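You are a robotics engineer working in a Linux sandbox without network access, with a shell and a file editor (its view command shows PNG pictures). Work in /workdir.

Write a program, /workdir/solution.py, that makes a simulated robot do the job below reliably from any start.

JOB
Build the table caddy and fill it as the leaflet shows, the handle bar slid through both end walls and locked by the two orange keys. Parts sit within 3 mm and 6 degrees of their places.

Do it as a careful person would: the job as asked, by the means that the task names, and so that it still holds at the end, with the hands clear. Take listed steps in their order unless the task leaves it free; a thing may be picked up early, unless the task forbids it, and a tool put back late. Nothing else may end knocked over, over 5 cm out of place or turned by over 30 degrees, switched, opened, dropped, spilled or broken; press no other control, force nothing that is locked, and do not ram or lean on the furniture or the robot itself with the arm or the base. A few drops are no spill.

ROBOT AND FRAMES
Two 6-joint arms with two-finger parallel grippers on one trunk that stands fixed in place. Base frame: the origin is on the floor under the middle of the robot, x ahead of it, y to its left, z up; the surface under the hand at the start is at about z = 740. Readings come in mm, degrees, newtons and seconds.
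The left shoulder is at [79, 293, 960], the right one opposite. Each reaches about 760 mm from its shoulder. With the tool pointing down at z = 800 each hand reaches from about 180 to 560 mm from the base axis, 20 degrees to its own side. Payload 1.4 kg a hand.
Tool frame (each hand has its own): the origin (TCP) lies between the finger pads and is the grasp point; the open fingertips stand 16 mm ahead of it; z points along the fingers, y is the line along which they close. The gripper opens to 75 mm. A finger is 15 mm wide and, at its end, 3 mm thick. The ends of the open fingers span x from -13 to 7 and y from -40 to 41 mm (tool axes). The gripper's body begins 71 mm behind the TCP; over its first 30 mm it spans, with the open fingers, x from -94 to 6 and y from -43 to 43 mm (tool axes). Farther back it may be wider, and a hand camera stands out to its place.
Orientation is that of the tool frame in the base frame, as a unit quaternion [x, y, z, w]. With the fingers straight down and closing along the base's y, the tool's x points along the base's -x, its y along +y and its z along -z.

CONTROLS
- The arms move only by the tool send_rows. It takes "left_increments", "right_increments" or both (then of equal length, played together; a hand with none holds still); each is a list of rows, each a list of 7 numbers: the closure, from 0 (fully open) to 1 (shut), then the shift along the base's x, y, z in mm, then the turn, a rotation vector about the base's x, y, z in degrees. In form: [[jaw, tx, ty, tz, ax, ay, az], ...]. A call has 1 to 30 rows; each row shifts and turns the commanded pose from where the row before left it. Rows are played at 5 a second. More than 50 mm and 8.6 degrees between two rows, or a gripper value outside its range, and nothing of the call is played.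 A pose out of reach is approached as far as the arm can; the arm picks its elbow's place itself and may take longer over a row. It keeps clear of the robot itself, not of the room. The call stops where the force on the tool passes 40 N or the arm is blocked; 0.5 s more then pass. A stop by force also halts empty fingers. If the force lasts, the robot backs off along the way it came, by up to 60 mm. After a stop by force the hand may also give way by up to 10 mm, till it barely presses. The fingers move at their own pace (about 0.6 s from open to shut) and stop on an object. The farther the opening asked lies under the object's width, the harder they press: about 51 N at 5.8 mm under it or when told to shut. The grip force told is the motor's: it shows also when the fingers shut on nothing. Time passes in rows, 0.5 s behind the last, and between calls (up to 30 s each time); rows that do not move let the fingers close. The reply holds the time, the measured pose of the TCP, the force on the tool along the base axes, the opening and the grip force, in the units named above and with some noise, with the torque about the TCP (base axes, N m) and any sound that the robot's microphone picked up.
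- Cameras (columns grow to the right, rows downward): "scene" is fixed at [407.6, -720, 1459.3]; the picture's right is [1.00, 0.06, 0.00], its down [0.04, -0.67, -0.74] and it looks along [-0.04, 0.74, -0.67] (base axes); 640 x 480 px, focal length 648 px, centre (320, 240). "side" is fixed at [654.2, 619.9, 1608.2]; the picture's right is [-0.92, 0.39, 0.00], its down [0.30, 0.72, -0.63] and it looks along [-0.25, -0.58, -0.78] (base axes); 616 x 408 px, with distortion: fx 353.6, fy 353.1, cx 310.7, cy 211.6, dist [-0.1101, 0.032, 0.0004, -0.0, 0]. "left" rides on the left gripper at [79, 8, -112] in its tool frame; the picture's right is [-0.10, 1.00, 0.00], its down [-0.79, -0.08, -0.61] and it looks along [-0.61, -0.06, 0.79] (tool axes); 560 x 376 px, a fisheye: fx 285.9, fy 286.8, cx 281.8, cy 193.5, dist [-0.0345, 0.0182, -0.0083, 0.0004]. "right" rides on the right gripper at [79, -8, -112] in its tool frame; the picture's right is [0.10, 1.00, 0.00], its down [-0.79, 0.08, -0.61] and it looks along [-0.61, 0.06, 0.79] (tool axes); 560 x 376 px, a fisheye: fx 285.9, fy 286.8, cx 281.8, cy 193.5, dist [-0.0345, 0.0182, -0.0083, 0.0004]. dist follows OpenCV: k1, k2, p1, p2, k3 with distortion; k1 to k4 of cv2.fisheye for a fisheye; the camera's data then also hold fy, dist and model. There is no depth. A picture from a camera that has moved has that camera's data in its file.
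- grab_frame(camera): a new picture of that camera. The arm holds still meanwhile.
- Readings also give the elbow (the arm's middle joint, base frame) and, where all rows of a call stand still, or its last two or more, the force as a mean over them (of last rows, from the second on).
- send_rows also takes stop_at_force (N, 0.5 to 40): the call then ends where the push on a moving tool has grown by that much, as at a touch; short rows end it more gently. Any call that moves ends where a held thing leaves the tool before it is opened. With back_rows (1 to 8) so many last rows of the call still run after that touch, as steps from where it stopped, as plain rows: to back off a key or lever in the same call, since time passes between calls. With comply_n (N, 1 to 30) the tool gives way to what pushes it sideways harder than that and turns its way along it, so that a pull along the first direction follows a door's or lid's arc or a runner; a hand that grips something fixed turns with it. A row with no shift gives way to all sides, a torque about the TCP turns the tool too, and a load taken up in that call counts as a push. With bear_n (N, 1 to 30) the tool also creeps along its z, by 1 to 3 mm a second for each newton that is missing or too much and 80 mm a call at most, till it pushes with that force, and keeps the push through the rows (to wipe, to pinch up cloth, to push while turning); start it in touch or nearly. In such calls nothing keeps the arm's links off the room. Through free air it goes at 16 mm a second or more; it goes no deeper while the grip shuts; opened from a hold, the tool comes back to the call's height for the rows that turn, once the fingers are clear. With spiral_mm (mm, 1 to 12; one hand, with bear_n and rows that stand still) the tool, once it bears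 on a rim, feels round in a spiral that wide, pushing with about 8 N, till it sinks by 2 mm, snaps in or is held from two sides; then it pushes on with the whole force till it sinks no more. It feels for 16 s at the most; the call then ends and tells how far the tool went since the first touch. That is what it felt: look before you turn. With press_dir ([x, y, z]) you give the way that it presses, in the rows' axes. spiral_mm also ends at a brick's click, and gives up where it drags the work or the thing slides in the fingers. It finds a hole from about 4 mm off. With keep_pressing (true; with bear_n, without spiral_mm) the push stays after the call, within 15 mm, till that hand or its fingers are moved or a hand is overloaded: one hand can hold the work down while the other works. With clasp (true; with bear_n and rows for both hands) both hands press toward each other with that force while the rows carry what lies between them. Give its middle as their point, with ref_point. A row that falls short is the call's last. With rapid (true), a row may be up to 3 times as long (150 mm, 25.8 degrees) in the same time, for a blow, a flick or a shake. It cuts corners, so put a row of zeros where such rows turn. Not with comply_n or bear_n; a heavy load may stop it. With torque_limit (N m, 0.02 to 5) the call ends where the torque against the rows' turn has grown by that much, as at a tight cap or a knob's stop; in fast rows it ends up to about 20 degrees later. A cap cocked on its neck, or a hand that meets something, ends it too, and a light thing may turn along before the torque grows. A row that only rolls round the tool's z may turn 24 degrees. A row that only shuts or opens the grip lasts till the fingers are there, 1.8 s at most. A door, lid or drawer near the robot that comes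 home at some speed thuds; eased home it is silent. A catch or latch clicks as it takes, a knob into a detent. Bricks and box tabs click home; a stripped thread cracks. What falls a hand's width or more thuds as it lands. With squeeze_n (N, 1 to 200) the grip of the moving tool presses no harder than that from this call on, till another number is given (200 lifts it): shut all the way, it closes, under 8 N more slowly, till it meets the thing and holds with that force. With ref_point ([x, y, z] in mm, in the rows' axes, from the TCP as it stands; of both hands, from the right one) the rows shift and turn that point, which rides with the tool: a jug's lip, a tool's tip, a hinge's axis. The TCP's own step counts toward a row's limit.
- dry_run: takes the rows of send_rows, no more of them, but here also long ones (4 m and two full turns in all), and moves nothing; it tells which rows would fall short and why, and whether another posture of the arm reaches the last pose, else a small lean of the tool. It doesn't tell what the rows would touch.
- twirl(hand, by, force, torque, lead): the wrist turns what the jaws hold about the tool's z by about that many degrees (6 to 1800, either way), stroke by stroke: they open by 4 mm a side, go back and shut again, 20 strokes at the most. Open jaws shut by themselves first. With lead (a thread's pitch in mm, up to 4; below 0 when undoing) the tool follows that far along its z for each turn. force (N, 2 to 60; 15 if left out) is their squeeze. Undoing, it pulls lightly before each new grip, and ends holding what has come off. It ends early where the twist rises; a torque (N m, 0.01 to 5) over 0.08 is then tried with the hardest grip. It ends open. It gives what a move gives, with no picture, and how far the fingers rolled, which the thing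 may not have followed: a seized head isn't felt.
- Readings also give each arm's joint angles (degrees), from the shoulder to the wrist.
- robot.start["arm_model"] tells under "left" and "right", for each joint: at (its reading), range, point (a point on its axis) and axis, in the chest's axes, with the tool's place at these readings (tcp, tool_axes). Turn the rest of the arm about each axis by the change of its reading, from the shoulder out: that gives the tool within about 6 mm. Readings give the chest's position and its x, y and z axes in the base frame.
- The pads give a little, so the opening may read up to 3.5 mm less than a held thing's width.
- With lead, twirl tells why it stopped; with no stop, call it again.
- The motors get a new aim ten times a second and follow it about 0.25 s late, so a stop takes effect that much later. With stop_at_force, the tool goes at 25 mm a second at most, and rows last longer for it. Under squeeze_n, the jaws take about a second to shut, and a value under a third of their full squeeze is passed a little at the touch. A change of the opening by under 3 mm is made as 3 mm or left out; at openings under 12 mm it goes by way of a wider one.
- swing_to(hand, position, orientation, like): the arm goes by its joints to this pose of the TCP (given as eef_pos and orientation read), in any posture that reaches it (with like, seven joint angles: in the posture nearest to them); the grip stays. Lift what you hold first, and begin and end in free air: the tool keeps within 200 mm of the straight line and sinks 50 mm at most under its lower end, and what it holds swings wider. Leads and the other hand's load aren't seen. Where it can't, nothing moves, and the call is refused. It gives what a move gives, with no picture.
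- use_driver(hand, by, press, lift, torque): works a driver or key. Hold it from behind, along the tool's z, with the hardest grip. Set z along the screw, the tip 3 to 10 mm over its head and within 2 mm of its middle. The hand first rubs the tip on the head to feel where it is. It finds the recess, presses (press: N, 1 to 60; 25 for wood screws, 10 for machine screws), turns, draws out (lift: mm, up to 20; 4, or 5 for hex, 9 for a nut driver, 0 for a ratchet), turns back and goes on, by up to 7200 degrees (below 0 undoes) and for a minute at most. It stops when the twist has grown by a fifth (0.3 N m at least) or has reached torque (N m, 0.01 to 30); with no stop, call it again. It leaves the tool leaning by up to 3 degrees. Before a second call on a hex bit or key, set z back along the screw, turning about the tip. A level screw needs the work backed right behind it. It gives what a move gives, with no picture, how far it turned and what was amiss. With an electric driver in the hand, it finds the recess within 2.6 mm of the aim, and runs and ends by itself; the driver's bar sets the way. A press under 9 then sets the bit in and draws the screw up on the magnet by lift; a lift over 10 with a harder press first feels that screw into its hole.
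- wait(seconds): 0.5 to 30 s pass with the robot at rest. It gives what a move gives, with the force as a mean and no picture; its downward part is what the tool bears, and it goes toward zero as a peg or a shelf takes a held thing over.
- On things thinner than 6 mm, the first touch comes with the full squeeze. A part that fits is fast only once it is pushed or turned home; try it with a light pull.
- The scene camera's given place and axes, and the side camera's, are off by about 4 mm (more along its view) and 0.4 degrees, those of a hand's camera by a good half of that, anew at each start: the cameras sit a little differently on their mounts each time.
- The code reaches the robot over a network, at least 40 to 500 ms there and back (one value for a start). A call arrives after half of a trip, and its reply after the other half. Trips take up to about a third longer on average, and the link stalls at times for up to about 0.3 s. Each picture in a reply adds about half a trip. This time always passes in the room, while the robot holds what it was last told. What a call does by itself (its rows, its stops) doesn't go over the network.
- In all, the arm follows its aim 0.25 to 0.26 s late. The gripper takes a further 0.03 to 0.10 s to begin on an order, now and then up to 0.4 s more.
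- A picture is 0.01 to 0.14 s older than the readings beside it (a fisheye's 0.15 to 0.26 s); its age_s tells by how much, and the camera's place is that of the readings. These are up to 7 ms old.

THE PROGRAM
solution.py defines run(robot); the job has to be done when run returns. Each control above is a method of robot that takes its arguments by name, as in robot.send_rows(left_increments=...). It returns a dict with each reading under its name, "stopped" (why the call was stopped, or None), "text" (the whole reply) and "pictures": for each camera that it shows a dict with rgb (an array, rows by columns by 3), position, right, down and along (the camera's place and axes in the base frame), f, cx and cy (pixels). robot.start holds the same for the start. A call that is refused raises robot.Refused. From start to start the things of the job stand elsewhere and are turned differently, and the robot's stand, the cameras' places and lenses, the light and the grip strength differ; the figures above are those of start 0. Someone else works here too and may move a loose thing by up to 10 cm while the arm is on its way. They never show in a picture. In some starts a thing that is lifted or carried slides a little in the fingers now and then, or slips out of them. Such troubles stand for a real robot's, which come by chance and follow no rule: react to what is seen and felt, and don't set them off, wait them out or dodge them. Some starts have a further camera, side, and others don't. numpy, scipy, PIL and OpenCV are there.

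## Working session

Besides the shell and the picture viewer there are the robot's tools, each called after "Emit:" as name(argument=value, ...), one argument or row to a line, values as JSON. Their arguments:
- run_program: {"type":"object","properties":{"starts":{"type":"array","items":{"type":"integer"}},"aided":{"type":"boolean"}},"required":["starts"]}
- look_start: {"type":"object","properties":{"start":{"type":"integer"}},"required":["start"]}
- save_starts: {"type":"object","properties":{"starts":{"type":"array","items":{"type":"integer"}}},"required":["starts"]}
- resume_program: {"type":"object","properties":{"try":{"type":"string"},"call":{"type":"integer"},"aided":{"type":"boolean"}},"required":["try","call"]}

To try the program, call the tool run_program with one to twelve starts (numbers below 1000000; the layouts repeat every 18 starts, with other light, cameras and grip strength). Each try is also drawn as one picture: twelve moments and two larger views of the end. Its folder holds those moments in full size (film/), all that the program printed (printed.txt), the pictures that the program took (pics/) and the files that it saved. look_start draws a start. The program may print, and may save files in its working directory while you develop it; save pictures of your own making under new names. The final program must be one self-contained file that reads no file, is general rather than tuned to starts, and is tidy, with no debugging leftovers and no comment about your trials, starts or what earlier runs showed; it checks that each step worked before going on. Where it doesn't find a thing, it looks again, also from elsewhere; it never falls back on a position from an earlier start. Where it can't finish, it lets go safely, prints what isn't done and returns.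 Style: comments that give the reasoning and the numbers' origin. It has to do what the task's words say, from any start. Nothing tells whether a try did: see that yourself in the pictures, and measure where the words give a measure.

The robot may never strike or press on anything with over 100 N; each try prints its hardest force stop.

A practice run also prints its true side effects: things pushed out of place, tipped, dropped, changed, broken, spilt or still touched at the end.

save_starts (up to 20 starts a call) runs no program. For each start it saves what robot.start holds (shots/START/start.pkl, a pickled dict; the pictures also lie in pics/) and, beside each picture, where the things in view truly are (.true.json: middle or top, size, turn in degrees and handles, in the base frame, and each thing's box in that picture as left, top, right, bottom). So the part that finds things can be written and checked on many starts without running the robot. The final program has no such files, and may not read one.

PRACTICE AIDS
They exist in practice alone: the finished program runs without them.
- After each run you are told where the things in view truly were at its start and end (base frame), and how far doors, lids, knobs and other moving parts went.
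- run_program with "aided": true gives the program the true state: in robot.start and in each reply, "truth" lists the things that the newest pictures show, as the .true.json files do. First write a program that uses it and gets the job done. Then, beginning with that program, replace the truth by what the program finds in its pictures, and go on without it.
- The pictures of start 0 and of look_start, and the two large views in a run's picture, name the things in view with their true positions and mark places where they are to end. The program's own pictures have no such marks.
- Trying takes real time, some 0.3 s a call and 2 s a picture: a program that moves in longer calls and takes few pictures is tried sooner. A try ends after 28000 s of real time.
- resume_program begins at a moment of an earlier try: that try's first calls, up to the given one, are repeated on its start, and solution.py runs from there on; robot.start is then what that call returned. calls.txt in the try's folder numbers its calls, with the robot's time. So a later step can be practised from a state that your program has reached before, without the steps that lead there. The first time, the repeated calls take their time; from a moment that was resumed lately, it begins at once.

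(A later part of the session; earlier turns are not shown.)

```bash
cd /workdir; cat dev/s20_view.py dev/s25_find.py
```

```text
from s10_shapes import *

# ---------------------------------------------------------------- pictures and edges

TABLE = 740.0
# Which blend of red, green and blue falls across an edge: greenness, yellowness, brightness. The first
# two are nil for both the cut edges and the table, so a thin strip of cut edge doesn't mislead them.
SIGNS = np.float32([(-1, 1, 0), (1, 0, -1), (1 / 3, 1 / 3, 1 / 3)])


def soft(value, none, full):
    return np.clip((value - none) / (full - none), 0, 1)


class View:
    """One picture with its lens, and how well each pixel matches each paint."""

    def __init__(self, picture):
        self.told = pose(picture["position"], Rotation.from_matrix(
            np.c_[picture["right"], picture["down"], picture["along"]]).as_matrix())
        self.pose = self.told
        self.focal = np.array([picture["f"], picture.get("fy", picture["f"])], float)
        self.centre = np.array([picture["cx"], picture["cy"]], float)
        self.dist = np.r_[picture.get("dist", []), np.zeros(5)][:5]
        self.fisheye = picture.get("model") == "fisheye"
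        self.raw = np.asarray(picture["rgb"])[..., :3].astype(np.float32)
        self.size = np.array(self.raw.shape[1::-1])
        self.fitted, self.shown = [], {}
        self.judge_colours()

    def pixels(self, points):
        p = (np.asarray(points, float) - self.pose[:3, 3]) @ self.pose[:3, :3]
        k = self.dist
        if self.fisheye:
            radius = np.hypot(p[..., 0], p[..., 1]) + 1e-9
            angle = np.arctan2(radius, p[..., 2])
            a2 = np.minimum(angle, 1.3) ** 2
            flat = p[..., :2] * (angle * (1 + a2 * (k[0] + a2 * (k[1] + a2 * (k[2] + a2 * k[3])))) / radius)[..., None]
        else:
            flat = p[..., :2] / np.maximum(p[..., 2:], 1e-3)
            r2 = np.minimum(np.sum(flat ** 2, -1, keepdims=True), 1.5)
            flat = flat * (1 + r2 * (k[0] + r2 * (k[1] + r2 * k[4])))
        return flat * self.focal + self.centre

    def rays(self, pixels):
        flat = (np.asarray(pixels, float) - self.centre) / self.focal
        seen = np.linalg.norm(flat, axis=-1, keepdims=True) + 1e-9
        a, k = seen, self.dist
        for _ in range(5):
            a2 = a * a
            a = seen / (1 + a2 * (k[0] + a2 * (k[1] + a2 * ((k[2] + a2 * k[3]) if self.fisheye else k[4]))))
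        angle = a if self.fisheye else np.arctan(a)
        return np.concatenate([flat / seen * np.sin(angle), np.cos(angle)], -1) @ self.pose[:3, :3].T

    def inside(self, pixels, margin=4):
        # a fisheye's picture ends in a circle of about 300 px
        return (np.all((pixels > margin) & (pixels < self.size - 1 - margin), -1)
                & (np.linalg.norm(pixels - self.centre, axis=-1) < (290 if self.fisheye else 1e4)))

    def table_colour(self):
        """The brightest and bluest third of what lies where the table should be: wood and floor are yellower."""
        spots = self.pixels(np.stack(np.meshgrid(np.arange(290, 640, 5.0), np.arange(-450, 450, 5.0), TABLE), -1).reshape(-1, 3))
        spots = np.int32(spots[self.inside(spots)])
        colours = (self.raw[spots[:, 1], spots[:, 0]] if len(spots) > 100 else self.raw[::4, ::4].reshape(-1, 3)) + 1
        pale = colours.min(1)
        return np.median(colours[pale >= np.percentile(pale, 70)], 0)

    def judge_colours(self):
        self.image = self.raw / np.float32(self.table_colour())
        red, green, blue = cv2.split(cv2.GaussianBlur(self.image, (0, 0), 0.6) + 0.02)
        self.warm, self.cool, self.bright = warm, cool, bright = np.log(red / green), np.log(blue / green), green
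        neutral = soft(np.abs(warm), 0.25, 0.15) * soft(np.abs(cool), 0.25, 0.15)
        self.match = np.zeros((HIDDEN + 1,) + green.shape, np.float32)
        self.match[GREEN] = soft(warm, -0.1, -0.3)
        self.match[WOOD] = soft(cool, -0.2, -0.35) * soft(warm, -0.05, 0.05) * soft(warm, 0.5, 0.35) * soft(bright, 0.1, 0.18)
        self.match[ORANGE] = soft(cool, -0.3, -0.5) * soft(warm, 0.3, 0.45) * soft(bright, 0.06, 0.12)
        self.match[GREY] = neutral * soft(bright, 0.12, 0.2) * soft(bright, 0.75, 0.6)
        self.match[CUT] = soft(bright, 0.36, 0.24) * soft(warm, -0.2, -0.05)
        self.match[RED] = soft(warm, 0.5, 0.8) * soft(cool, -0.45, -0.3)
        self.match[YELLOW] = soft(cool, -0.6, -0.9) * soft(warm, 0.55, 0.4) * soft(warm, -0.1, 0.0)
        self.match[BLACK] = neutral * soft(bright, 0.55, 0.42)
        self.match[WHITE] = neutral * soft(bright, 0.3, 0.45)

    def prepare_search(self, robot):
        """Mark what the robot's bodies leave in sight, and how clearly each pixel lies on an edge, and of which direction."""
        clear = np.isinf(self.render(robot)[0]) & self.inside(np.stack(np.meshgrid(*map(np.arange, self.size)), -1), 0)
        self.clear = cv2.erode(np.uint8(clear), np.ones((9, 9)))[None]
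        smooth = cv2.GaussianBlur(self.image, (0, 0), 1.0)
        dx, dy = (cv2.Sobel(smooth, cv2.CV_32F, *order) / 8 for order in ((1, 0), (0, 1)))
        power = np.mean(dx * dx + dy * dy, 2)
        power += 6 * np.percentile(power[self.clear[0] > 0], 25) + 0.002 ** 2   # an edge has to stand out of the grain
        self.grain = np.array([cv2.GaussianBlur(np.mean(part, 2) / power, (0, 0), 0.8) for part in (dx * dx - dy * dy, 2 * dx * dy)])

    def sees(self, pixels):
        return self.lookup(self.clear, 0, pixels) * self.inside(pixels, 1)

    def edge_evidence(self, points, along):
        """From -1 to 1: whether an edge runs through each point in that direction; and whether the point is in sight."""
        at = self.pixels(points)
        u, v = np.moveaxis(unit(self.pixels(points + along) - at), -1, 0)
        return self.lookup(self.grain, 0, at) * (v * v - u * u) - self.lookup(self.grain, 1, at) * 2 * u * v, self.sees(at)

    def lookup(self, maps, which, pixels):
        cell = np.int32(np.clip(pixels + 0.5, 0, self.size - 1))
        return maps[which, cell[..., 1], cell[..., 0]]

    def cast(self, bodies, rays):
        """Distance and paint of the nearest body along each ray."""
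        far, paint = np.full(len(rays), np.inf), np.zeros(len(rays), int)
        for shape, place in bodies:
            back = inv(place @ shape.axes)
            distance, colour = shape.cast(put(back, self.pose[:3, 3]), rays @ back[:3, :3].T)
            nearer = distance < far
            far[nearer], paint[nearer] = distance[nearer], colour[nearer]
        return far, paint

    def render(self, bodies):
        """The same for the whole picture, in blocks of 4 px."""
        grid = np.stack(np.meshgrid(*(np.arange(1.5, size + 1.5, 4) for size in self.size)), -1)
        return [np.kron(part.reshape(grid.shape[:2]), np.ones((4, 4)))[:self.size[1], :self.size[0]]
                for part in self.cast(bodies, self.rays(grid.reshape(-1, 2)))]

    def edges(self, bodies, count=None):
        """The edge points of the first `count` bodies that should show: body, place, direction, paint, sign."""
        eye, found = self.pose[:3, 3], [np.zeros((0, 11))]
        for index, (shape, place) in enumerate(bodies[:count]):
            if shape.marks is None:
                continue
            frame, marks = place @ shape.axes, shape.marks
            sight = unit(put(inv(frame), eye) - marks[:, :3])
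            face, flank = np.sum(sight * marks[:, 6:9], 1), np.sum(sight * marks[:, 9:12], 1)
            outline = marks[:, 13] < 0
            shown = np.where(outline, face * flank < 0, (face > 0) | (flank > 0))
            paint = np.where(outline | (face > 0), marks[:, 12], CUT)
            # a step from the edge onto the face that shows
            inward = -np.where((face > 0)[:, None], marks[:, 9:12], marks[:, 6:9])
            found.append(np.c_[np.full(len(marks), index), put(frame, marks[:, :3]), marks[:, 3:6] @ frame[:3, :3].T,
                               inward @ frame[:3, :3].T, paint][shown])
        found = np.vstack(found)
        found = found[self.inside(self.pixels(found[:, 1:4]))]
        points = found[:, 1:4]
        at = self.pixels(points)
        along = self.pixels(points + found[:, 4:7]) - at
        normal = unit(np.c_[along[:, 1], -along[:, 0]])
        normal *= -np.sign(np.sum(normal * (self.pixels(points + 0.1 * found[:, 7:10]) - at), 1))[:, None]
        probes = at + np.array([-0.4, -1.8, 0.6, 1.8])[:, None, None] * normal
        far, paints = (a.reshape(4, -1) for a in self.cast(bodies, self.rays(probes.reshape(-1, 2))))
        paint, distance = found[:, 10].astype(int), np.linalg.norm(points - eye, axis=1)
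        clear = ((np.abs(far[0] - distance) < np.where(paint > CUT, 12, 6)) & (paints[0] == paint) & (paints[1] == paint)
                 & (far[2] > distance - 3) & (np.linalg.norm(along, axis=1) > 0.25)
                 & np.all((paints[2:] != paint) & (paints[2:] != HIDDEN), 0))
        sign = np.select([paint == GREEN, (paint == WOOD) | (paint == ORANGE), paint > CUT], [0, 1, -1], 2)
        sense = np.where((paint == CUT) | ((paint == GREY) & (paints[3] == NOTHING)), -1.0, 1.0)
        clear &= (sign < 2) | ((paints[2] == paints[3]) & (np.isin(paints[3], (NOTHING, CUT)) | ((paints[3] == WOOD) & (paint == CUT))))
        return dict(body=found[clear, 0].astype(int), point=points[clear], at=at[clear], normal=normal[clear],
                    paint=paint[clear], sign=sign[clear], sense=sense[clear])

    def across(self, image, at, normal, steps):
        """Colours along a line across each edge; three lines side by side, against the grain of the picture."""
        line = np.float32(at[:, None] + steps[:, None] * normal[:, None])
        sideways = np.float32(np.c_[normal[:, 1], -normal[:, 0]])[:, None]
        return line, sum(cv2.remap(image, line + side * sideways, None, cv2.INTER_LINEAR, borderMode=cv2.BORDER_REPLICATE)
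                         for side in (-0.8, 0, 0.8)) / 3

    def seek(self, edges, reach):
        """Search across each edge, `reach` px either way: the offset found and its trust (0..1)."""
        at, normal, paint = edges["at"], edges["normal"], edges["paint"][:, None]
        steps = np.arange(-np.ceil(reach) - 2, np.ceil(reach) + 2.1, 0.5)
        line, colour = self.across(self.image, at, normal, steps)
        change = (colour[:, 2:-6] + colour[:, 3:-5] - colour[:, 5:-3] - colour[:, 6:-2]) / 2
        fall = np.where(edges["sign"][:, None] < 0, np.linalg.norm(change, axis=2) / 1.7,   # any change at a bottle's outline
                        np.sum(change * (SIGNS[edges["sign"]] * edges["sense"][:, None])[:, None], 2))
        match = self.lookup(self.match, paint, line)
        inner = np.maximum(match[:, 1:-7], match[:, :-8])
        outer = np.minimum(match[:, 7:-1], match[:, 8:]) * (paint != WHITE)
        trust = inner * (1 - 0.8 * outer) * soft(fall, 0.008, 0.04)
        trust[:, 1:-1] *= (fall[:, 1:-1] >= fall[:, :-2]) & (fall[:, 1:-1] > fall[:, 2:])
        trust[:, [0, -1]] = 0
        steps = steps[4:-4]
        best = np.clip(np.argmax(trust * np.sqrt(np.abs(fall)) * np.exp(-(steps / reach) ** 2), 1), 1, len(steps) - 2)
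        rows = np.arange(len(at))
        before, peak, after = fall[rows, best - 1], fall[rows, best], fall[rows, best + 1]
        offset = steps[best] + 0.25 * np.clip((after - before) / np.maximum(2 * peak - before - after, 1e-6), -1, 1)
        offset += self.halfway(at + offset[:, None] * normal, normal, np.isin(edges["sign"], (0, 1))) * (paint[:, 0] != WHITE)
        return offset, trust[rows, best] * self.inside(at + offset[:, None] * normal, 2)

    def halfway(self, at, normal, coloured):
        """Where the light is half the inner colour: a lens blurs linear light, which makes bright things look larger."""
        light = self.across(self.image ** 2, at, normal, np.arange(-2.5, 2.6, 0.5))[1]
        inner, outer = light[:, :2].mean(1), light[:, -2:].mean(1)
        share = np.sum(inner * outer, 1) / (np.sum(outer ** 2, 1) + 0.1 * np.sum(inner ** 2, 1) + 1e-9)
        key = inner - np.where(coloured, share, 1)[:, None] * outer
        part = np.sum((light[:, 2:-2] - outer[:, None]) * key[:, None], 2) / (np.sum((inner - outer) * key, 1)[:, None] + 1e-9)
        return np.clip((np.clip(part, 0, 1).sum(1) - 3.5) * 0.5, -0.8, 0.8)

    def slopes(self, points):
        """How far each point moves in the picture (px) for a twist of its body: points x 2 x 6."""
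        at = self.pixels(points)
        push = np.stack([self.pixels(points + 0.1 * axis) - at for axis in (X, Y, Z)], 2) / 0.1
        return np.concatenate([push, np.cross(points[:, None], push)], 2)

    def hunt(self, edges, moves, spread, rng):
        """Random search, narrowing step by step, for where most edges have their paint inside and not outside.

        moves: the points' shifts in the picture (points x 2 x causes) for one sigma of each cause; spread: their size in px."""
        pick = np.unique(np.int32(np.linspace(0, len(moves) - 1, 140)))
        at, out, paint = np.float32(edges["at"][pick]), np.float32(edges["normal"][pick]), edges["paint"][pick]
        moves = np.float32(moves[pick].reshape(-1, moves.shape[2]).T)
        # the steps shrink most along the causes that move the picture most
        power, ways = np.linalg.eigh(moves @ moves.T / len(pick))
        size = np.sqrt(np.maximum(power, 1e-9))
        tries, width = 1.3 * rng.standard_normal((int(np.clip(150 * spread, 400, 3000)), len(moves))), spread
        while True:
            spots = at + (np.float32(tries) @ moves).reshape(len(tries), -1, 2)
            score = -0.004 * np.sum(tries ** 2, 1)
            for probe in (1.5, np.clip(width / 3, 2.5, 7)):
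                score += np.mean(self.lookup(self.match, paint, spots - probe * out)
                                 * (1 - self.lookup(self.match, paint, spots + probe * out)), 1) / 2
            best = tries[np.argsort(-score)[:20]]
            if width < 1.5:
                return best[0]
            width /= 1.8
            steps = rng.standard_normal((500, len(moves))) * np.minimum(0.45 * width / size, 0.5) @ ways.T
            tries = np.vstack([best, best[np.int32(20 * rng.random(500) ** 2)] + steps])
from s20_view import *
from scipy import fft

# ---------------------------------------------------------------- searching the table

CELL = 3.5
AREA = np.stack(np.meshgrid(np.arange(170, 780, CELL), np.arange(-480, 660, CELL), indexing="ij"), -1)   # all that the arms reach


def peaks(score, count, apart):
    """Indices of the highest cells that lie at least `apart` cells from each other."""
    score, found = score.copy(), []
    for _ in range(count):
        i, j = np.unravel_index(np.argmax(score), score.shape)
        found.append((i, j))
        score[max(i - apart, 0):i + apart + 1, max(j - apart, 0):j + apart + 1] = -np.inf
    return found


def stencil(bodies):
    """Weighted points (x, y, z, paint, weight) for a stand and the sheets in it: each has its paint on it and not around it."""
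    points, floor = [], put(bodies[0][1], (0, 0, bodies[0][0].high))[2]
    for shape, place in bodies:
        upright = shape.axes[2, 2] == 0
        inner = np.pad(shape.mask[::16, ::16], 6)   # cells of 2 mm
        weights = inner / inner.sum()
        band = cv2.dilate(inner, cv2.getStructuringElement(cv2.MORPH_ELLIPSE, (11, 11))) - inner
        weights -= (0.3 if upright else 0.8) * band / band.sum()   # behind an upright sheet there may well be another
        rows, columns = np.nonzero(weights)
        spots = put(place @ shape.axes, np.c_[shape.box[0, :2] + 2 * (np.c_[columns, rows] - 6), np.full(len(rows), 0 if upright else shape.high)])
        shown = spots[:, 2] > floor - 0.1
        if upright:
            spots[:, 2] = floor + 7 + 14 * ((spots[:, 2] - floor) // 14)   # in layers
        points.append(np.c_[spots, np.full(len(spots), shape.paint), weights[rows, columns] / weights[inner > 0][shown[inner[rows, columns] > 0]].sum()][shown])
    return np.vstack(points) / (1, 1, 1, 1, len(bodies))


def stencil_guesses(views, bodies, allowed):
    """Where on the table each picture best matches these bodies: (score, view, pose), best first."""
    points = stencil(bodies)
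    layers, layer = np.unique(points[:, 2:4], axis=0, return_inverse=True)
    size, yaws = (210, 360), np.arange(-180, 180, 7.5)   # AREA with a margin, so that nothing wraps round
    evidence = fft.rfft2(np.float32([[view.sees(at) * (view.lookup(view.match, int(paint), at) - 0.3) for height, paint in layers
                                      for at in [view.pixels(np.dstack([AREA, np.full(allowed.shape, height)]))]] for view in views]), size)
    best, which = np.zeros((2, len(views)) + allowed.shape)
    for yaw in yaws:
        kernel = np.zeros((len(layers),) + size, np.float32)
        np.add.at(kernel, (layer, *np.int32(np.round(-points[:, :3] @ rot(Z, yaw)[:2].T / CELL)).T), points[:, 4])
        score = fft.irfft2(np.einsum("vlij,lij->vij", evidence, fft.rfft2(kernel)), size)[:, :allowed.shape[0], :allowed.shape[1]] * allowed
        which[score > best] = yaw
        best = np.maximum(best, score)
    return sorted([(scores[cell], view, level(*AREA[cell], 0, turns[cell])) for view, scores, turns in zip(views, best, which)
                   for cell in peaks(scores, 3, 10) if scores[cell] > 0.15], key=lambda guess: -guess[0])


def bottle_scores(views, shape, places, hiding):
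    """How much each pose looks like this bottle's: edges along its outline and its paint within, over all views."""
    (radius, low), (_, high) = shape.profiles[0][1:3]
    cap = shape.profiles[1][1]
    # (radius, height, angle from the side that faces the camera, whether the edge runs upright)
    marks = np.array([(radius, z, side * 90, 1) for z in np.linspace(10, high - 4, 6) for side in (1, -1)]
                     + [(radius, low, angle, 0) for angle in (-60, -35, -12, 12, 35, 60)]
                     + [(*cap, angle, 0) for angle in (-160, -125, -50, 0, 50, 125, 160)]
                     + [(*shape.profiles[1][0], angle, 0) for angle in (-45, 0, 45)])
    core = put_all(places, [(0, 0, 14), (0, 0, 55), (0, 0, cap[1] - 3), (11, 0, 35), (-11, 0, 35), (0, 11, 35), (0, -11, 35)])
    feet, axes, angles = places[:, None, :3, 3], places[:, None, :3, 2], np.radians(marks[:, 2:3])
    total, weight = np.zeros((2, len(places)))
    for view in views:
        toward = view.pose[:3, 3] - (feet + 40 * axes)[:, 0]
        sideways = unit(np.cross(axes, toward[:, None]))
        front = np.cross(sideways, axes) * np.sign(np.sum(axes * toward[:, None], 2, keepdims=True))   # seen from its foot, the far rim is the outline
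        outward = np.cos(angles) * front + np.sin(angles) * sideways
        edge, seen = view.edge_evidence(feet + marks[:, :1] * outward + marks[:, 1:2] * axes,
                                        np.where(marks[:, 3:] > 0, axes, np.cross(axes, outward)))
        at = view.pixels(core)
        paint = np.sum(view.lookup(view.match, shape.paint, at) * view.sees(at), 1) / np.maximum(view.sees(at).sum(1), 1)
        share = seen.mean(1) * np.minimum(1, 1.5 * view.focal[0] / np.linalg.norm(toward, axis=1))
        share *= view.cast(hiding, unit(-toward))[0] > np.linalg.norm(toward, axis=1)
        total += share * paint ** 2 * (np.sum(edge * seen, 1) / np.maximum(seen.sum(1), 1) + 0.25 * (shape.paint != WHITE))
        weight += share
    return total / (weight + 0.5)


def bottle_guesses(views, shape, allowed, hiding, count):
    middles = np.dstack([AREA, np.full(allowed.shape, TABLE + 45)])
    painted = [view.lookup(view.match, shape.paint, at) * view.sees(at) for view in views for at in [view.pixels(middles)]]
    worth, scores = allowed & (np.max(painted, 0) > 0.4), np.zeros(allowed.shape)
    feet = np.c_[AREA[worth], np.full(worth.sum(), TABLE), np.zeros((worth.sum(), 3))]
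    scores[worth] = bottle_scores(views, shape, nudges(feet), hiding)
    return [(scores[cell], level(*AREA[cell], TABLE)) for cell in peaks(scores, count, 9)]


def plate_scorer(views, shape, known):
    """A score for poses of a sheet: how much of its face falls on its paint where the known bodies don't account for that."""
    rows, columns = np.nonzero(shape.mask)
    pick = np.random.default_rng(0).integers(len(rows), size=90)
    face, maps = put(shape.axes, shape.box[0] * (1, 1, 0) + np.c_[columns, rows, 0 * rows][pick] / 8), []
    for view in views:
        far, paint = view.render(known)
        fresh = cv2.erode(np.uint8(paint != shape.paint), np.ones((5, 5))) * view.clear[0]
        maps.append(np.array([fresh * (view.match[shape.paint] - 0.4), far]))

    def score(places):
        points, total = put_all(places, face), 0
        for view, gain_and_depth in zip(views, maps):
            sight = points - view.pose[:3, 3]
            gain, depth = (view.lookup(gain_and_depth, which, at) for at in [view.pixels(points)] for which in (0, 1))
            facing = np.abs(np.sum(unit(sight[:, 0]) * (places[:, :3, :3] @ shape.axes[:3, 2]), 1))
            total = total + (facing + 0.1) * np.mean(gain * (depth > np.linalg.norm(sight, axis=2) - 8), 1)
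        return total

    return score


def fallen_guesses(shape, score, likely, rng):
    """Poses in which a thing may have come to rest, best first: a random search near the first likely one, narrowed round its best finds."""
    count, middle = 60000, put(shape.axes, shape.box.mean(0))
    box = put(shape.axes, np.stack(np.meshgrid(*shape.box.T), -1).reshape(-1, 3)) - middle

    def lowest(places):
        return (places[:, 2, :3] @ box.T).min(1) + places[:, 2, 3] - TABLE

    def spun(axis, degrees):
        return nudges(np.outer(degrees, np.r_[0, 0, 0, axis]))

    # Most lie flat on the table; others lean, stand, or lie on the base, a rack or something higher.
    lying = pose(r=rot(Y, 90)) if isinstance(shape, Bottle) else inv(shape.axes)
    tilts = rng.choice([0, 0, 0, 10, 10, 45], count) * rng.normal(0, 1, count)
    places = spun(X, tilts) @ spun(Z, rng.uniform(0, 360, count)) @ lying
    places[::10] = np.eye(4)
    places = spun(Z, rng.uniform(0, 360, count)) @ places
    places[:, :2, 3] = put(likely[0], middle)[:2] + rng.choice([40, 70, 110], (count, 1)) * rng.normal(0, 1, (count, 2))
    places[:, 2, 3] += rng.choice([0, 0, 0, 0, 0, 12, 18, 18, 40, 60, 90], count) - lowest(places)
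    scores, seeds = np.concatenate([score(some @ pose(-middle)) for some in np.array_split(places, 30)]), []
    for place in places[np.argsort(-scores)[:600]]:
        if len(seeds) < 12 and all(np.linalg.norm(np.concatenate(gap(place, seed))) > 30 for seed in seeds):
            seeds.append(place)
    # most shapes look much the same end for end
    seeds = np.array(seeds + [seed @ inv(lying) @ level(x, 0, 0, 180) @ lying for seed in seeds[:3] for x in (0, -20)]
                     + [place @ pose(middle) for place in likely])
    for size in np.geomspace(10, 0.7, 30):
        steps = rng.normal(0, size, (len(seeds), 100, 6)) * (rng.random((len(seeds), 100, 6)) < 0.5)
        steps[:, 0] = 0
        places = np.repeat(seeds, 100, 0) @ nudges(steps.reshape(-1, 6))
        places[:, 2, 3] -= np.minimum(lowest(places) + 3, 0)
        scores = score(places @ pose(-middle)).reshape(len(seeds), -1)
        seeds = places[100 * np.arange(len(seeds)) + scores.argmax(1)]
    scores = scores.max(1)
    return [seeds[i] @ pose(-middle) for i in np.argsort(-scores) if scores[i] > max(0.6 * scores.max(), 0.1)]


def table_front(views, before):
    """The x of the table's near edge: the line along y, at the table's height, on which all views show an edge."""
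    xs = np.arange(130, before, 1.5)
    points = np.stack(np.meshgrid(xs, np.arange(-250, 400, 6.0), TABLE, indexing="ij"), -1)[:, :, 0]
    found = [view.edge_evidence(points, Y) for view in views]
    score = sum(np.sum(edge * seen, 1) for edge, seen in found) / (sum(seen.sum(1) for _, seen in found) + 40)
    return xs[np.argmax(score)], score.max()
```

```bash
cd /workdir; cat dev/s30_chain.py dev/s40_belief.py
```

```text
from s25_find import *

# ---------------------------------------------------------------- the arms' geometry

JOINTS = [0, 1, 3, 4, 5, 6]   # the third of the seven readings belongs to no joint


class Chain:
    """An arm as a turning plane with three pitch joints, a side joint and a roll; solved in closed form.

    Its six angles (degrees) are: the plane's azimuth; the upper arm's pitch from straight up; the
    elbow's bend; the wrist's bend; the lean out of the plane; the roll about the tool's z."""

    def __init__(self, model, chest):
        point, axis = np.array(model["point"])[JOINTS] + chest, np.array(model["axis"])[JOINTS]
        tool = pose(np.array(model["tcp"]) + chest, Rotation.from_matrix(np.array(model["tool_axes"]).T).as_matrix())
        wrist = point[5] + axis[5] * ((point[4] - point[5]) @ axis[5])   # where the last two axes meet
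        self.root = np.r_[point[0, :2], point[1, 2]]
        self.offset = np.linalg.norm(point[1] - self.root)
        self.links = np.linalg.norm([point[2] - point[1], point[3] - point[2], wrist - point[3]], axis=1)
        self.wrist = put(inv(tool), wrist)
        now = self.solve(tool)
        self.signs = np.sign(np.sum(axis * self.place(now)[2], 1))
        self.zero = now - self.signs * np.array(model["at"])[JOINTS]
        self.limits = np.sort(self.zero[:, None] + self.signs[:, None] * np.array(model["range"])[JOINTS], 1)
        self.limits[2, 0] = 6   # the elbow is to stay short of straight

    def read(self, tool, angles):
        """The angles that best fit both the pose reading (good to 0.1 mm and 0.1 degrees) and the joints' readings."""
        direct = self.zero + self.signs * np.array(angles)[JOINTS]
        now = self.place(direct)[0]
        slopes = np.linalg.solve(twists(pose(now[:3, 3])), self.twists(direct))
        return direct + np.linalg.solve(slopes.T @ slopes + 1.5 * np.eye(6), slopes.T @ np.concatenate(gap(now, tool)))

    def margin(self, q):
        """Degrees that each joint has left to its nearer limit."""
        return np.minimum(q - self.limits[:, 0], self.limits[:, 1] - q)

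    def place(self, q):
        """Tool poses, and a point and the axis of each joint, for one or many sets of angles."""
        q = np.radians(q)[..., None]
        out = np.cos(q[..., 0, :]) * X + np.sin(q[..., 0, :]) * Y
        across = np.cos(q[..., 0, :]) * Y - np.sin(q[..., 0, :]) * X
        points, pitch = [self.root + 0 * out, self.root + self.offset * out], 0
        for i in range(3):
            pitch = pitch + q[..., 1 + i, :]
            ahead = np.sin(pitch) * out + np.cos(pitch) * Z
            points.append(points[-1] + self.links[i] * ahead)
        x0 = np.cos(pitch) * out - np.sin(pitch) * Z
        z = np.cos(q[..., 4, :]) * ahead - np.sin(q[..., 4, :]) * across
        y0 = np.cos(q[..., 4, :]) * across + np.sin(q[..., 4, :]) * ahead
        cosine, sine = np.cos(q[..., 5, :]), np.sin(q[..., 5, :])
        tool = np.zeros(out.shape[:-1] + (4, 4))
        tool[..., :3, :3] = np.stack([cosine * x0 + sine * y0, cosine * y0 - sine * x0, z], -1)
        tool[..., :3, 3], tool[..., 3, 3] = points[-1] - tool[..., :3, :3] @ self.wrist, 1
        return tool, np.stack(points + points[-1:], -2), np.stack([Z + 0 * out, across, across, across, x0, z], -2)

    def solve(self, tool):
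        """Angles for one or many tool poses. Past full reach the elbow's bend comes out negative."""
        wrist = tool[..., :3, 3] + tool[..., :3, :3] @ self.wrist - self.root
        azimuth = np.arctan2(wrist[..., 1], wrist[..., 0])
        cosine, sine = np.cos(azimuth)[..., None], np.sin(azimuth)[..., None]
        out, across, z = cosine * X + sine * Y, cosine * Y - sine * X, tool[..., :3, 2]
        pitch = np.pi - np.arctan2(np.sum(z * out, -1), -z[..., 2])
        lean = -np.arcsin(np.clip(np.sum(z * across, -1), -1, 1))
        x0 = np.cos(pitch)[..., None] * out - np.sin(pitch)[..., None] * Z
        roll = np.arctan2(-np.sum(x0 * tool[..., :3, 1], -1), np.sum(x0 * tool[..., :3, 0], -1))
        a, b, c = self.links
        far = np.hypot(wrist[..., 0], wrist[..., 1]) - self.offset - c * np.sin(pitch)
        high = wrist[..., 2] - c * np.cos(pitch)
        bend = (far ** 2 + high ** 2 - a * a - b * b) / (2 * a * b)
        elbow = np.arccos(np.clip(bend, -1, 1))
        shoulder = np.arctan2(far, high) - np.arctan2(b * np.sin(elbow), a + b * np.cos(elbow))
        return np.degrees(np.stack([azimuth, shoulder, elbow - np.maximum(bend - 1, 0), pitch - shoulder - elbow, lean, roll], -1))

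    def twists(self, q):
        """Columns: how the hand moves for one degree of each joint."""
        _, points, axes = self.place(q)
        return np.radians(np.vstack([np.cross(points, axes).T, axes.T]))

    def loads(self, q):
        """Torque (N m) of the arm's own weight on each joint; the masses (kg) are estimates."""
        tool, points, axes = self.place(q)
        hand = tool[..., :3, 3] + tool[..., :3, :3] @ np.array([-44.0, 0, -130])
        masses = [(1.2, points[..., 1:3, :].mean(-2), 1), (1.0, points[..., 2:4, :].mean(-2), 2), (0.4, points[..., 3, :], 3), (0.9, hand, 5)]
        lever = np.cross(Z, axes)
        return sum(-9.8e-3 * mass * np.sum((at[..., None, :] - points) * lever, -1) * (np.arange(6) <= last) for mass, at, last in masses)


def read_pose(reply, side):
    return pose(reply[side + "_eef_pos"], Rotation.from_quat(reply[side + "_orientation"]).as_matrix())
from s30_chain import *

# ---------------------------------------------------------------- what is believed about the scene

EXACT = np.zeros(6)
SEEN = 0.3   # a thing counts as seen if this share of its edges is found


def flat(mm, degrees):
    """Doubt about something that stands on a level surface."""
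    return np.array([mm, mm, 0, 0, 0, degrees], float)


def free(mm, degrees):
    return np.array([mm] * 3 + [degrees] * 3, float)


class Frame:
    """A pose relative to a parent frame (or to the room), with six uncertain numbers of its own."""

    def __init__(self, belief, name="", shape=None):
        self.belief, self.name, self.shape = belief, name, shape
        self.slot = belief.extend(np.zeros(6), EXACT)
        self.parent, self.anchor = None, None

    def attach(self, parent, local, doubt):
        self.parent, self.anchor = parent, local
        self.belief.renew(self.slot, 0, doubt)
        return self

    def spot(self, place, doubt, camera, height):
        """Put the frame where a camera sees it stand: if that camera is off, so is the frame, along the rays that meet `height`."""
        belief, slopes, point = self.belief, camera.slopes(), np.r_[place[:2, 3], height]
        self.attach(None, place, doubt)
        ray, moves = point - camera.pose()[:3, 3], slopes[:3] + np.cross(slopes[3:].T, point).T
        follows = np.zeros((6, len(belief.x)))
        follows[:2], follows[5] = (place[:3, :3].T @ (moves - np.outer(ray / ray[2], moves[2])))[:2], np.degrees(slopes[5]) * (doubt[5] > 0)
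        belief.cov[self.slot] += follows @ belief.cov
        belief.cov[:, self.slot] += belief.cov @ follows.T

    def loosen(self, doubt, about=None):
        """Add doubt, along the frame's own axes or those of another pose."""
        spread = np.diag(doubt) if about is None else np.linalg.solve(twists(self.pose()), twists(about)) * doubt
        self.belief.cov[self.slot, self.slot] += spread @ spread.T

    def known(self):
        return self.anchor is not None and (self.parent is None or self.parent.known())

    def local(self):
        return self.anchor @ nudge(self.belief.x[self.slot])

    def pose(self):
        return self.local() if self.parent is None else self.parent.pose() @ self.local()

    def slopes(self):
        """The frame's twist for each number of the belief."""
        slopes = np.zeros((6, len(self.belief.x))) if self.parent is None else self.parent.slopes()
        slopes[:, self.slot] += twists(self.pose())
        return slopes

    def doubt(self, other=None):
        """Sigmas of the pose along its own axes, relative to another frame."""
        slopes = np.linalg.solve(twists(self.pose()), self.slopes() - (0 if other is None else other.slopes()))
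        return np.sqrt(np.maximum(np.diag(slopes @ self.belief.cov @ slopes.T), 0))


class Belief:
    """A Kalman filter over the arms' errors, the cameras' mounts and the poses of all things."""

    def __init__(self):
        self.x, self.cov = np.zeros(0), np.zeros((0, 0))
        self.rng = np.random.default_rng(0)

    def extend(self, mean, doubt):
        slot = slice(len(self.x), len(self.x) + len(mean))
        self.x, self.cov = np.r_[self.x, mean], np.pad(self.cov, (0, len(mean)))
        self.renew(slot, mean, doubt)
        return slot

    def renew(self, slot, mean, doubt):
        self.x[slot], self.cov[slot], self.cov[:, slot] = mean, 0, 0
        self.cov[slot, slot] = np.diag(np.square(doubt))

    def relate(self, things, camera):
        """Each thing's motion against the camera, along its own axes, for each number of the belief."""
        seen_from = camera.slopes()
        return np.vstack([np.linalg.solve(twists(thing.pose()), thing.slopes() - seen_from) for thing in things])

    def outline(self, view, camera, things, others):
        """The things' edge points, with how they move in the picture when each thing moves along its axes."""
        view.pose = camera.pose()
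        places = [thing.pose() for thing in things]
        edges = view.edges([(thing.shape, place) for thing, place in zip(things, places)] + others(things), len(things))
        slopes, moves = view.slopes(edges["point"]), np.zeros((len(edges["at"]), 2, 6 * len(things)))
        for i, place in enumerate(places):
            rows = edges["body"] == i
            moves[rows, :, 6 * i:6 * i + 6] = slopes[rows] @ twists(place)
        return edges, moves

    def fit(self, view, camera, things, others):
        """Update from one picture, the best known things first. Gives each visible thing's share of edges found.

        others(things) lists all other bodies that may hide something."""
        support = {}
        while True:
            things = [thing for thing in things if thing not in support]
            if not things:
                return support
            edges, moves = self.outline(view, camera, things, others)
            visible = [i for i in range(len(things)) if np.sum(edges["body"] == i) >= 8]
            if not visible:
                return support
            relation = self.relate(things, camera)
            cov = relation @ self.cov @ relation.T

            def spreads(cov):
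                blur = np.sqrt(np.maximum(np.sum(moves @ cov * moves, (1, 2)), 0))
                return {i: np.mean(blur[edges["body"] == i]) for i in visible}

            spread = spreads(cov)
            leader = min(visible, key=lambda i: (spread[i] + 1) / np.sum(edges["body"] == i) ** 0.25)
            own = slice(6 * leader, 6 * leader + 6)
            left = spreads(cov - cov[:, own] @ np.linalg.solve(cov[own, own] + 1e-6 * np.eye(6), cov[own]))
            batch = [things[i] for i in visible if left[i] < 2.0]   # all that is fixed once the leader is
            support.update(self.settle(view, camera, batch, others))

    def settle(self, view, camera, things, others):
        """Fit things that move together. If the picture doesn't bear the fit out, the belief stays as it was."""
        start, count = self.x.copy(), 6 * len(things)
        edges, moves = self.outline(view, camera, things, others)
        relation = self.relate(things, camera)
        cov = relation @ self.cov @ relation.T
        spread = np.mean(np.sqrt(np.maximum(np.sum(moves @ cov * moves, (1, 2)), 0)))
        if spread > 2 and np.any(edges["paint"] != WHITE):
            power, ways = np.linalg.eigh(cov)
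            keep = power > 1e-3
            causes = view.hunt(edges, moves @ (ways[:, keep] * np.sqrt(power[keep])), spread, self.rng)
            self.x = start + self.cov @ relation.T @ (ways[:, keep] / np.sqrt(power[keep])) @ causes
        for reach in (6, 3.5, 2.2, 2) if spread > 1 else (3.5, 2):
            edges, moves = self.outline(view, camera, things, others)
            if len(moves) == 0:
                self.x = start
                view.shown.update(dict.fromkeys(things, 0))
                return dict.fromkeys(things, 0.0)
            offset, trust = view.seek(edges, reach)
            # Besides the poses, each kind of edge may look a little fat or thin, and each shape is a little off its drawing.
            slopes = np.c_[np.sum(moves * edges["normal"][:, :, None], 1), edges["sign"][:, None] == np.arange(-1, 3)]
            relation = np.vstack([self.relate(things, camera), np.zeros((4, len(start)))])
            cov = relation @ self.cov @ relation.T + np.diag(np.r_[np.tile(free(0.06, 0.05), len(things)), [0.4, 0.2, 0.2, 0.2]] ** 2)
            prior, step = np.linalg.inv(cov), np.zeros(count + 4)
            moved = relation @ (self.x - start)
            for width in (0.45 * reach, 0.3 * reach, 0.25 * reach, 0.25 * reach):
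                weight = trust / (1 + ((offset - slopes @ step) / width) ** 2) / 0.55 ** 2
                after = np.linalg.inv(slopes.T @ (slopes * weight[:, None]) + prior)
                step = after @ (slopes.T @ (weight * offset) - prior @ moved)
            gain = self.cov @ relation.T @ prior
            self.x = start + gain @ (moved + step)
        found = (trust > 0.3) & (np.abs(offset - slopes @ step) < 0.8)
        view.shown.update({thing: max(np.sum(edges["body"] == i), 8) for i, thing in enumerate(things)})
        support = {thing: np.sum(found[edges["body"] == i]) / view.shown[thing] for i, thing in enumerate(things)}
        view.fitted.append(dict(edges, found=found, trust=trust, miss=offset - slopes @ step))
        missing = [thing for thing in things if support[thing] < SEEN]
        if missing:
            self.x = start
            rest = [thing for thing in things if thing not in missing]
            support.update(self.settle(view, camera, rest, others) if rest else {})
        else:
            self.cov = self.cov - gain @ (cov - after) @ gain.T
            self.cov = (self.cov + self.cov.T) / 2
        view.pose = camera.pose()
        return support


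class Linkage:
    """Where an arm's tool truly is: the readings' angles are off by a few degrees, and the wrist sags."""

    def __init__(self, belief, chain):
        self.belief, self.chain, self.q, self.memo = belief, chain, None, None
        self.root = Frame(belief).attach(None, pose(chain.root), free(12, 0.7))
        self.offsets = belief.extend(np.zeros(6), np.full(6, 2.8))
        self.sag = belief.extend([0, 0.06, 0, 1, 1, 0], [0, 0.15, 0.4, 0.5, 0.5, 0])   # degrees per N m
        self.play = belief.extend(np.zeros(6), EXACT)

    def known(self):
        return True

    def read(self, q):
        """Take new readings. The gears' play is open again in each joint that moved, and the rest drifts a little."""
        moved = np.full(6, 90.0) if self.q is None else np.abs(q - self.q)
        self.q, self.memo, belief, keep = q, None, self.belief, np.exp(-moved / 0.5)
        belief.x[self.play] *= keep
        belief.cov[self.play] *= keep[:, None]
        belief.cov[:, self.play] *= keep
        belief.cov[self.play, self.play] += np.diag((1 - keep ** 2) * np.array([0.1, 0.06, 0.08, 0.1, 0.15, 0.15]) ** 2)
        belief.cov[self.offsets, self.offsets] += np.eye(6) * 0.01 ** 2 * moved.max() / 10

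    def errors(self, q):
        x = self.belief.x
        return x[self.offsets] + x[self.sag] * self.chain.loads(q) + x[self.play]

    def footing(self):
        return self.root.pose() @ pose(-self.chain.root)

    def place(self, q):
        """As Chain.place, but as things truly are at these readings."""
        footing = self.footing()
        tool, points, axes = self.chain.place(q + self.errors(q))
        return footing @ tool, put(footing, points), axes @ footing[:3, :3].T

    def pose(self):
        if self.memo is None or not np.array_equal(self.memo[0], self.belief.x):
            self.memo = self.belief.x.copy(), self.place(self.q)[0]
        return self.memo[1]

    def solve(self, tool):
        """The readings at which the tool truly stands at these poses."""
        true = self.chain.solve(inv(self.footing()) @ tool)
        return true - self.errors(true - self.belief.x[self.offsets])

    def slopes(self):
        footing, slopes = self.footing(), self.root.slopes()
        joints = twists(footing) @ np.diag([1, 1, 1, *np.degrees([1, 1, 1])]) @ self.chain.twists(self.q + self.errors(self.q))
        slopes[:, self.offsets], slopes[:, self.play], slopes[:, self.sag] = joints, joints, joints * self.chain.loads(self.q)
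        return slopes
```

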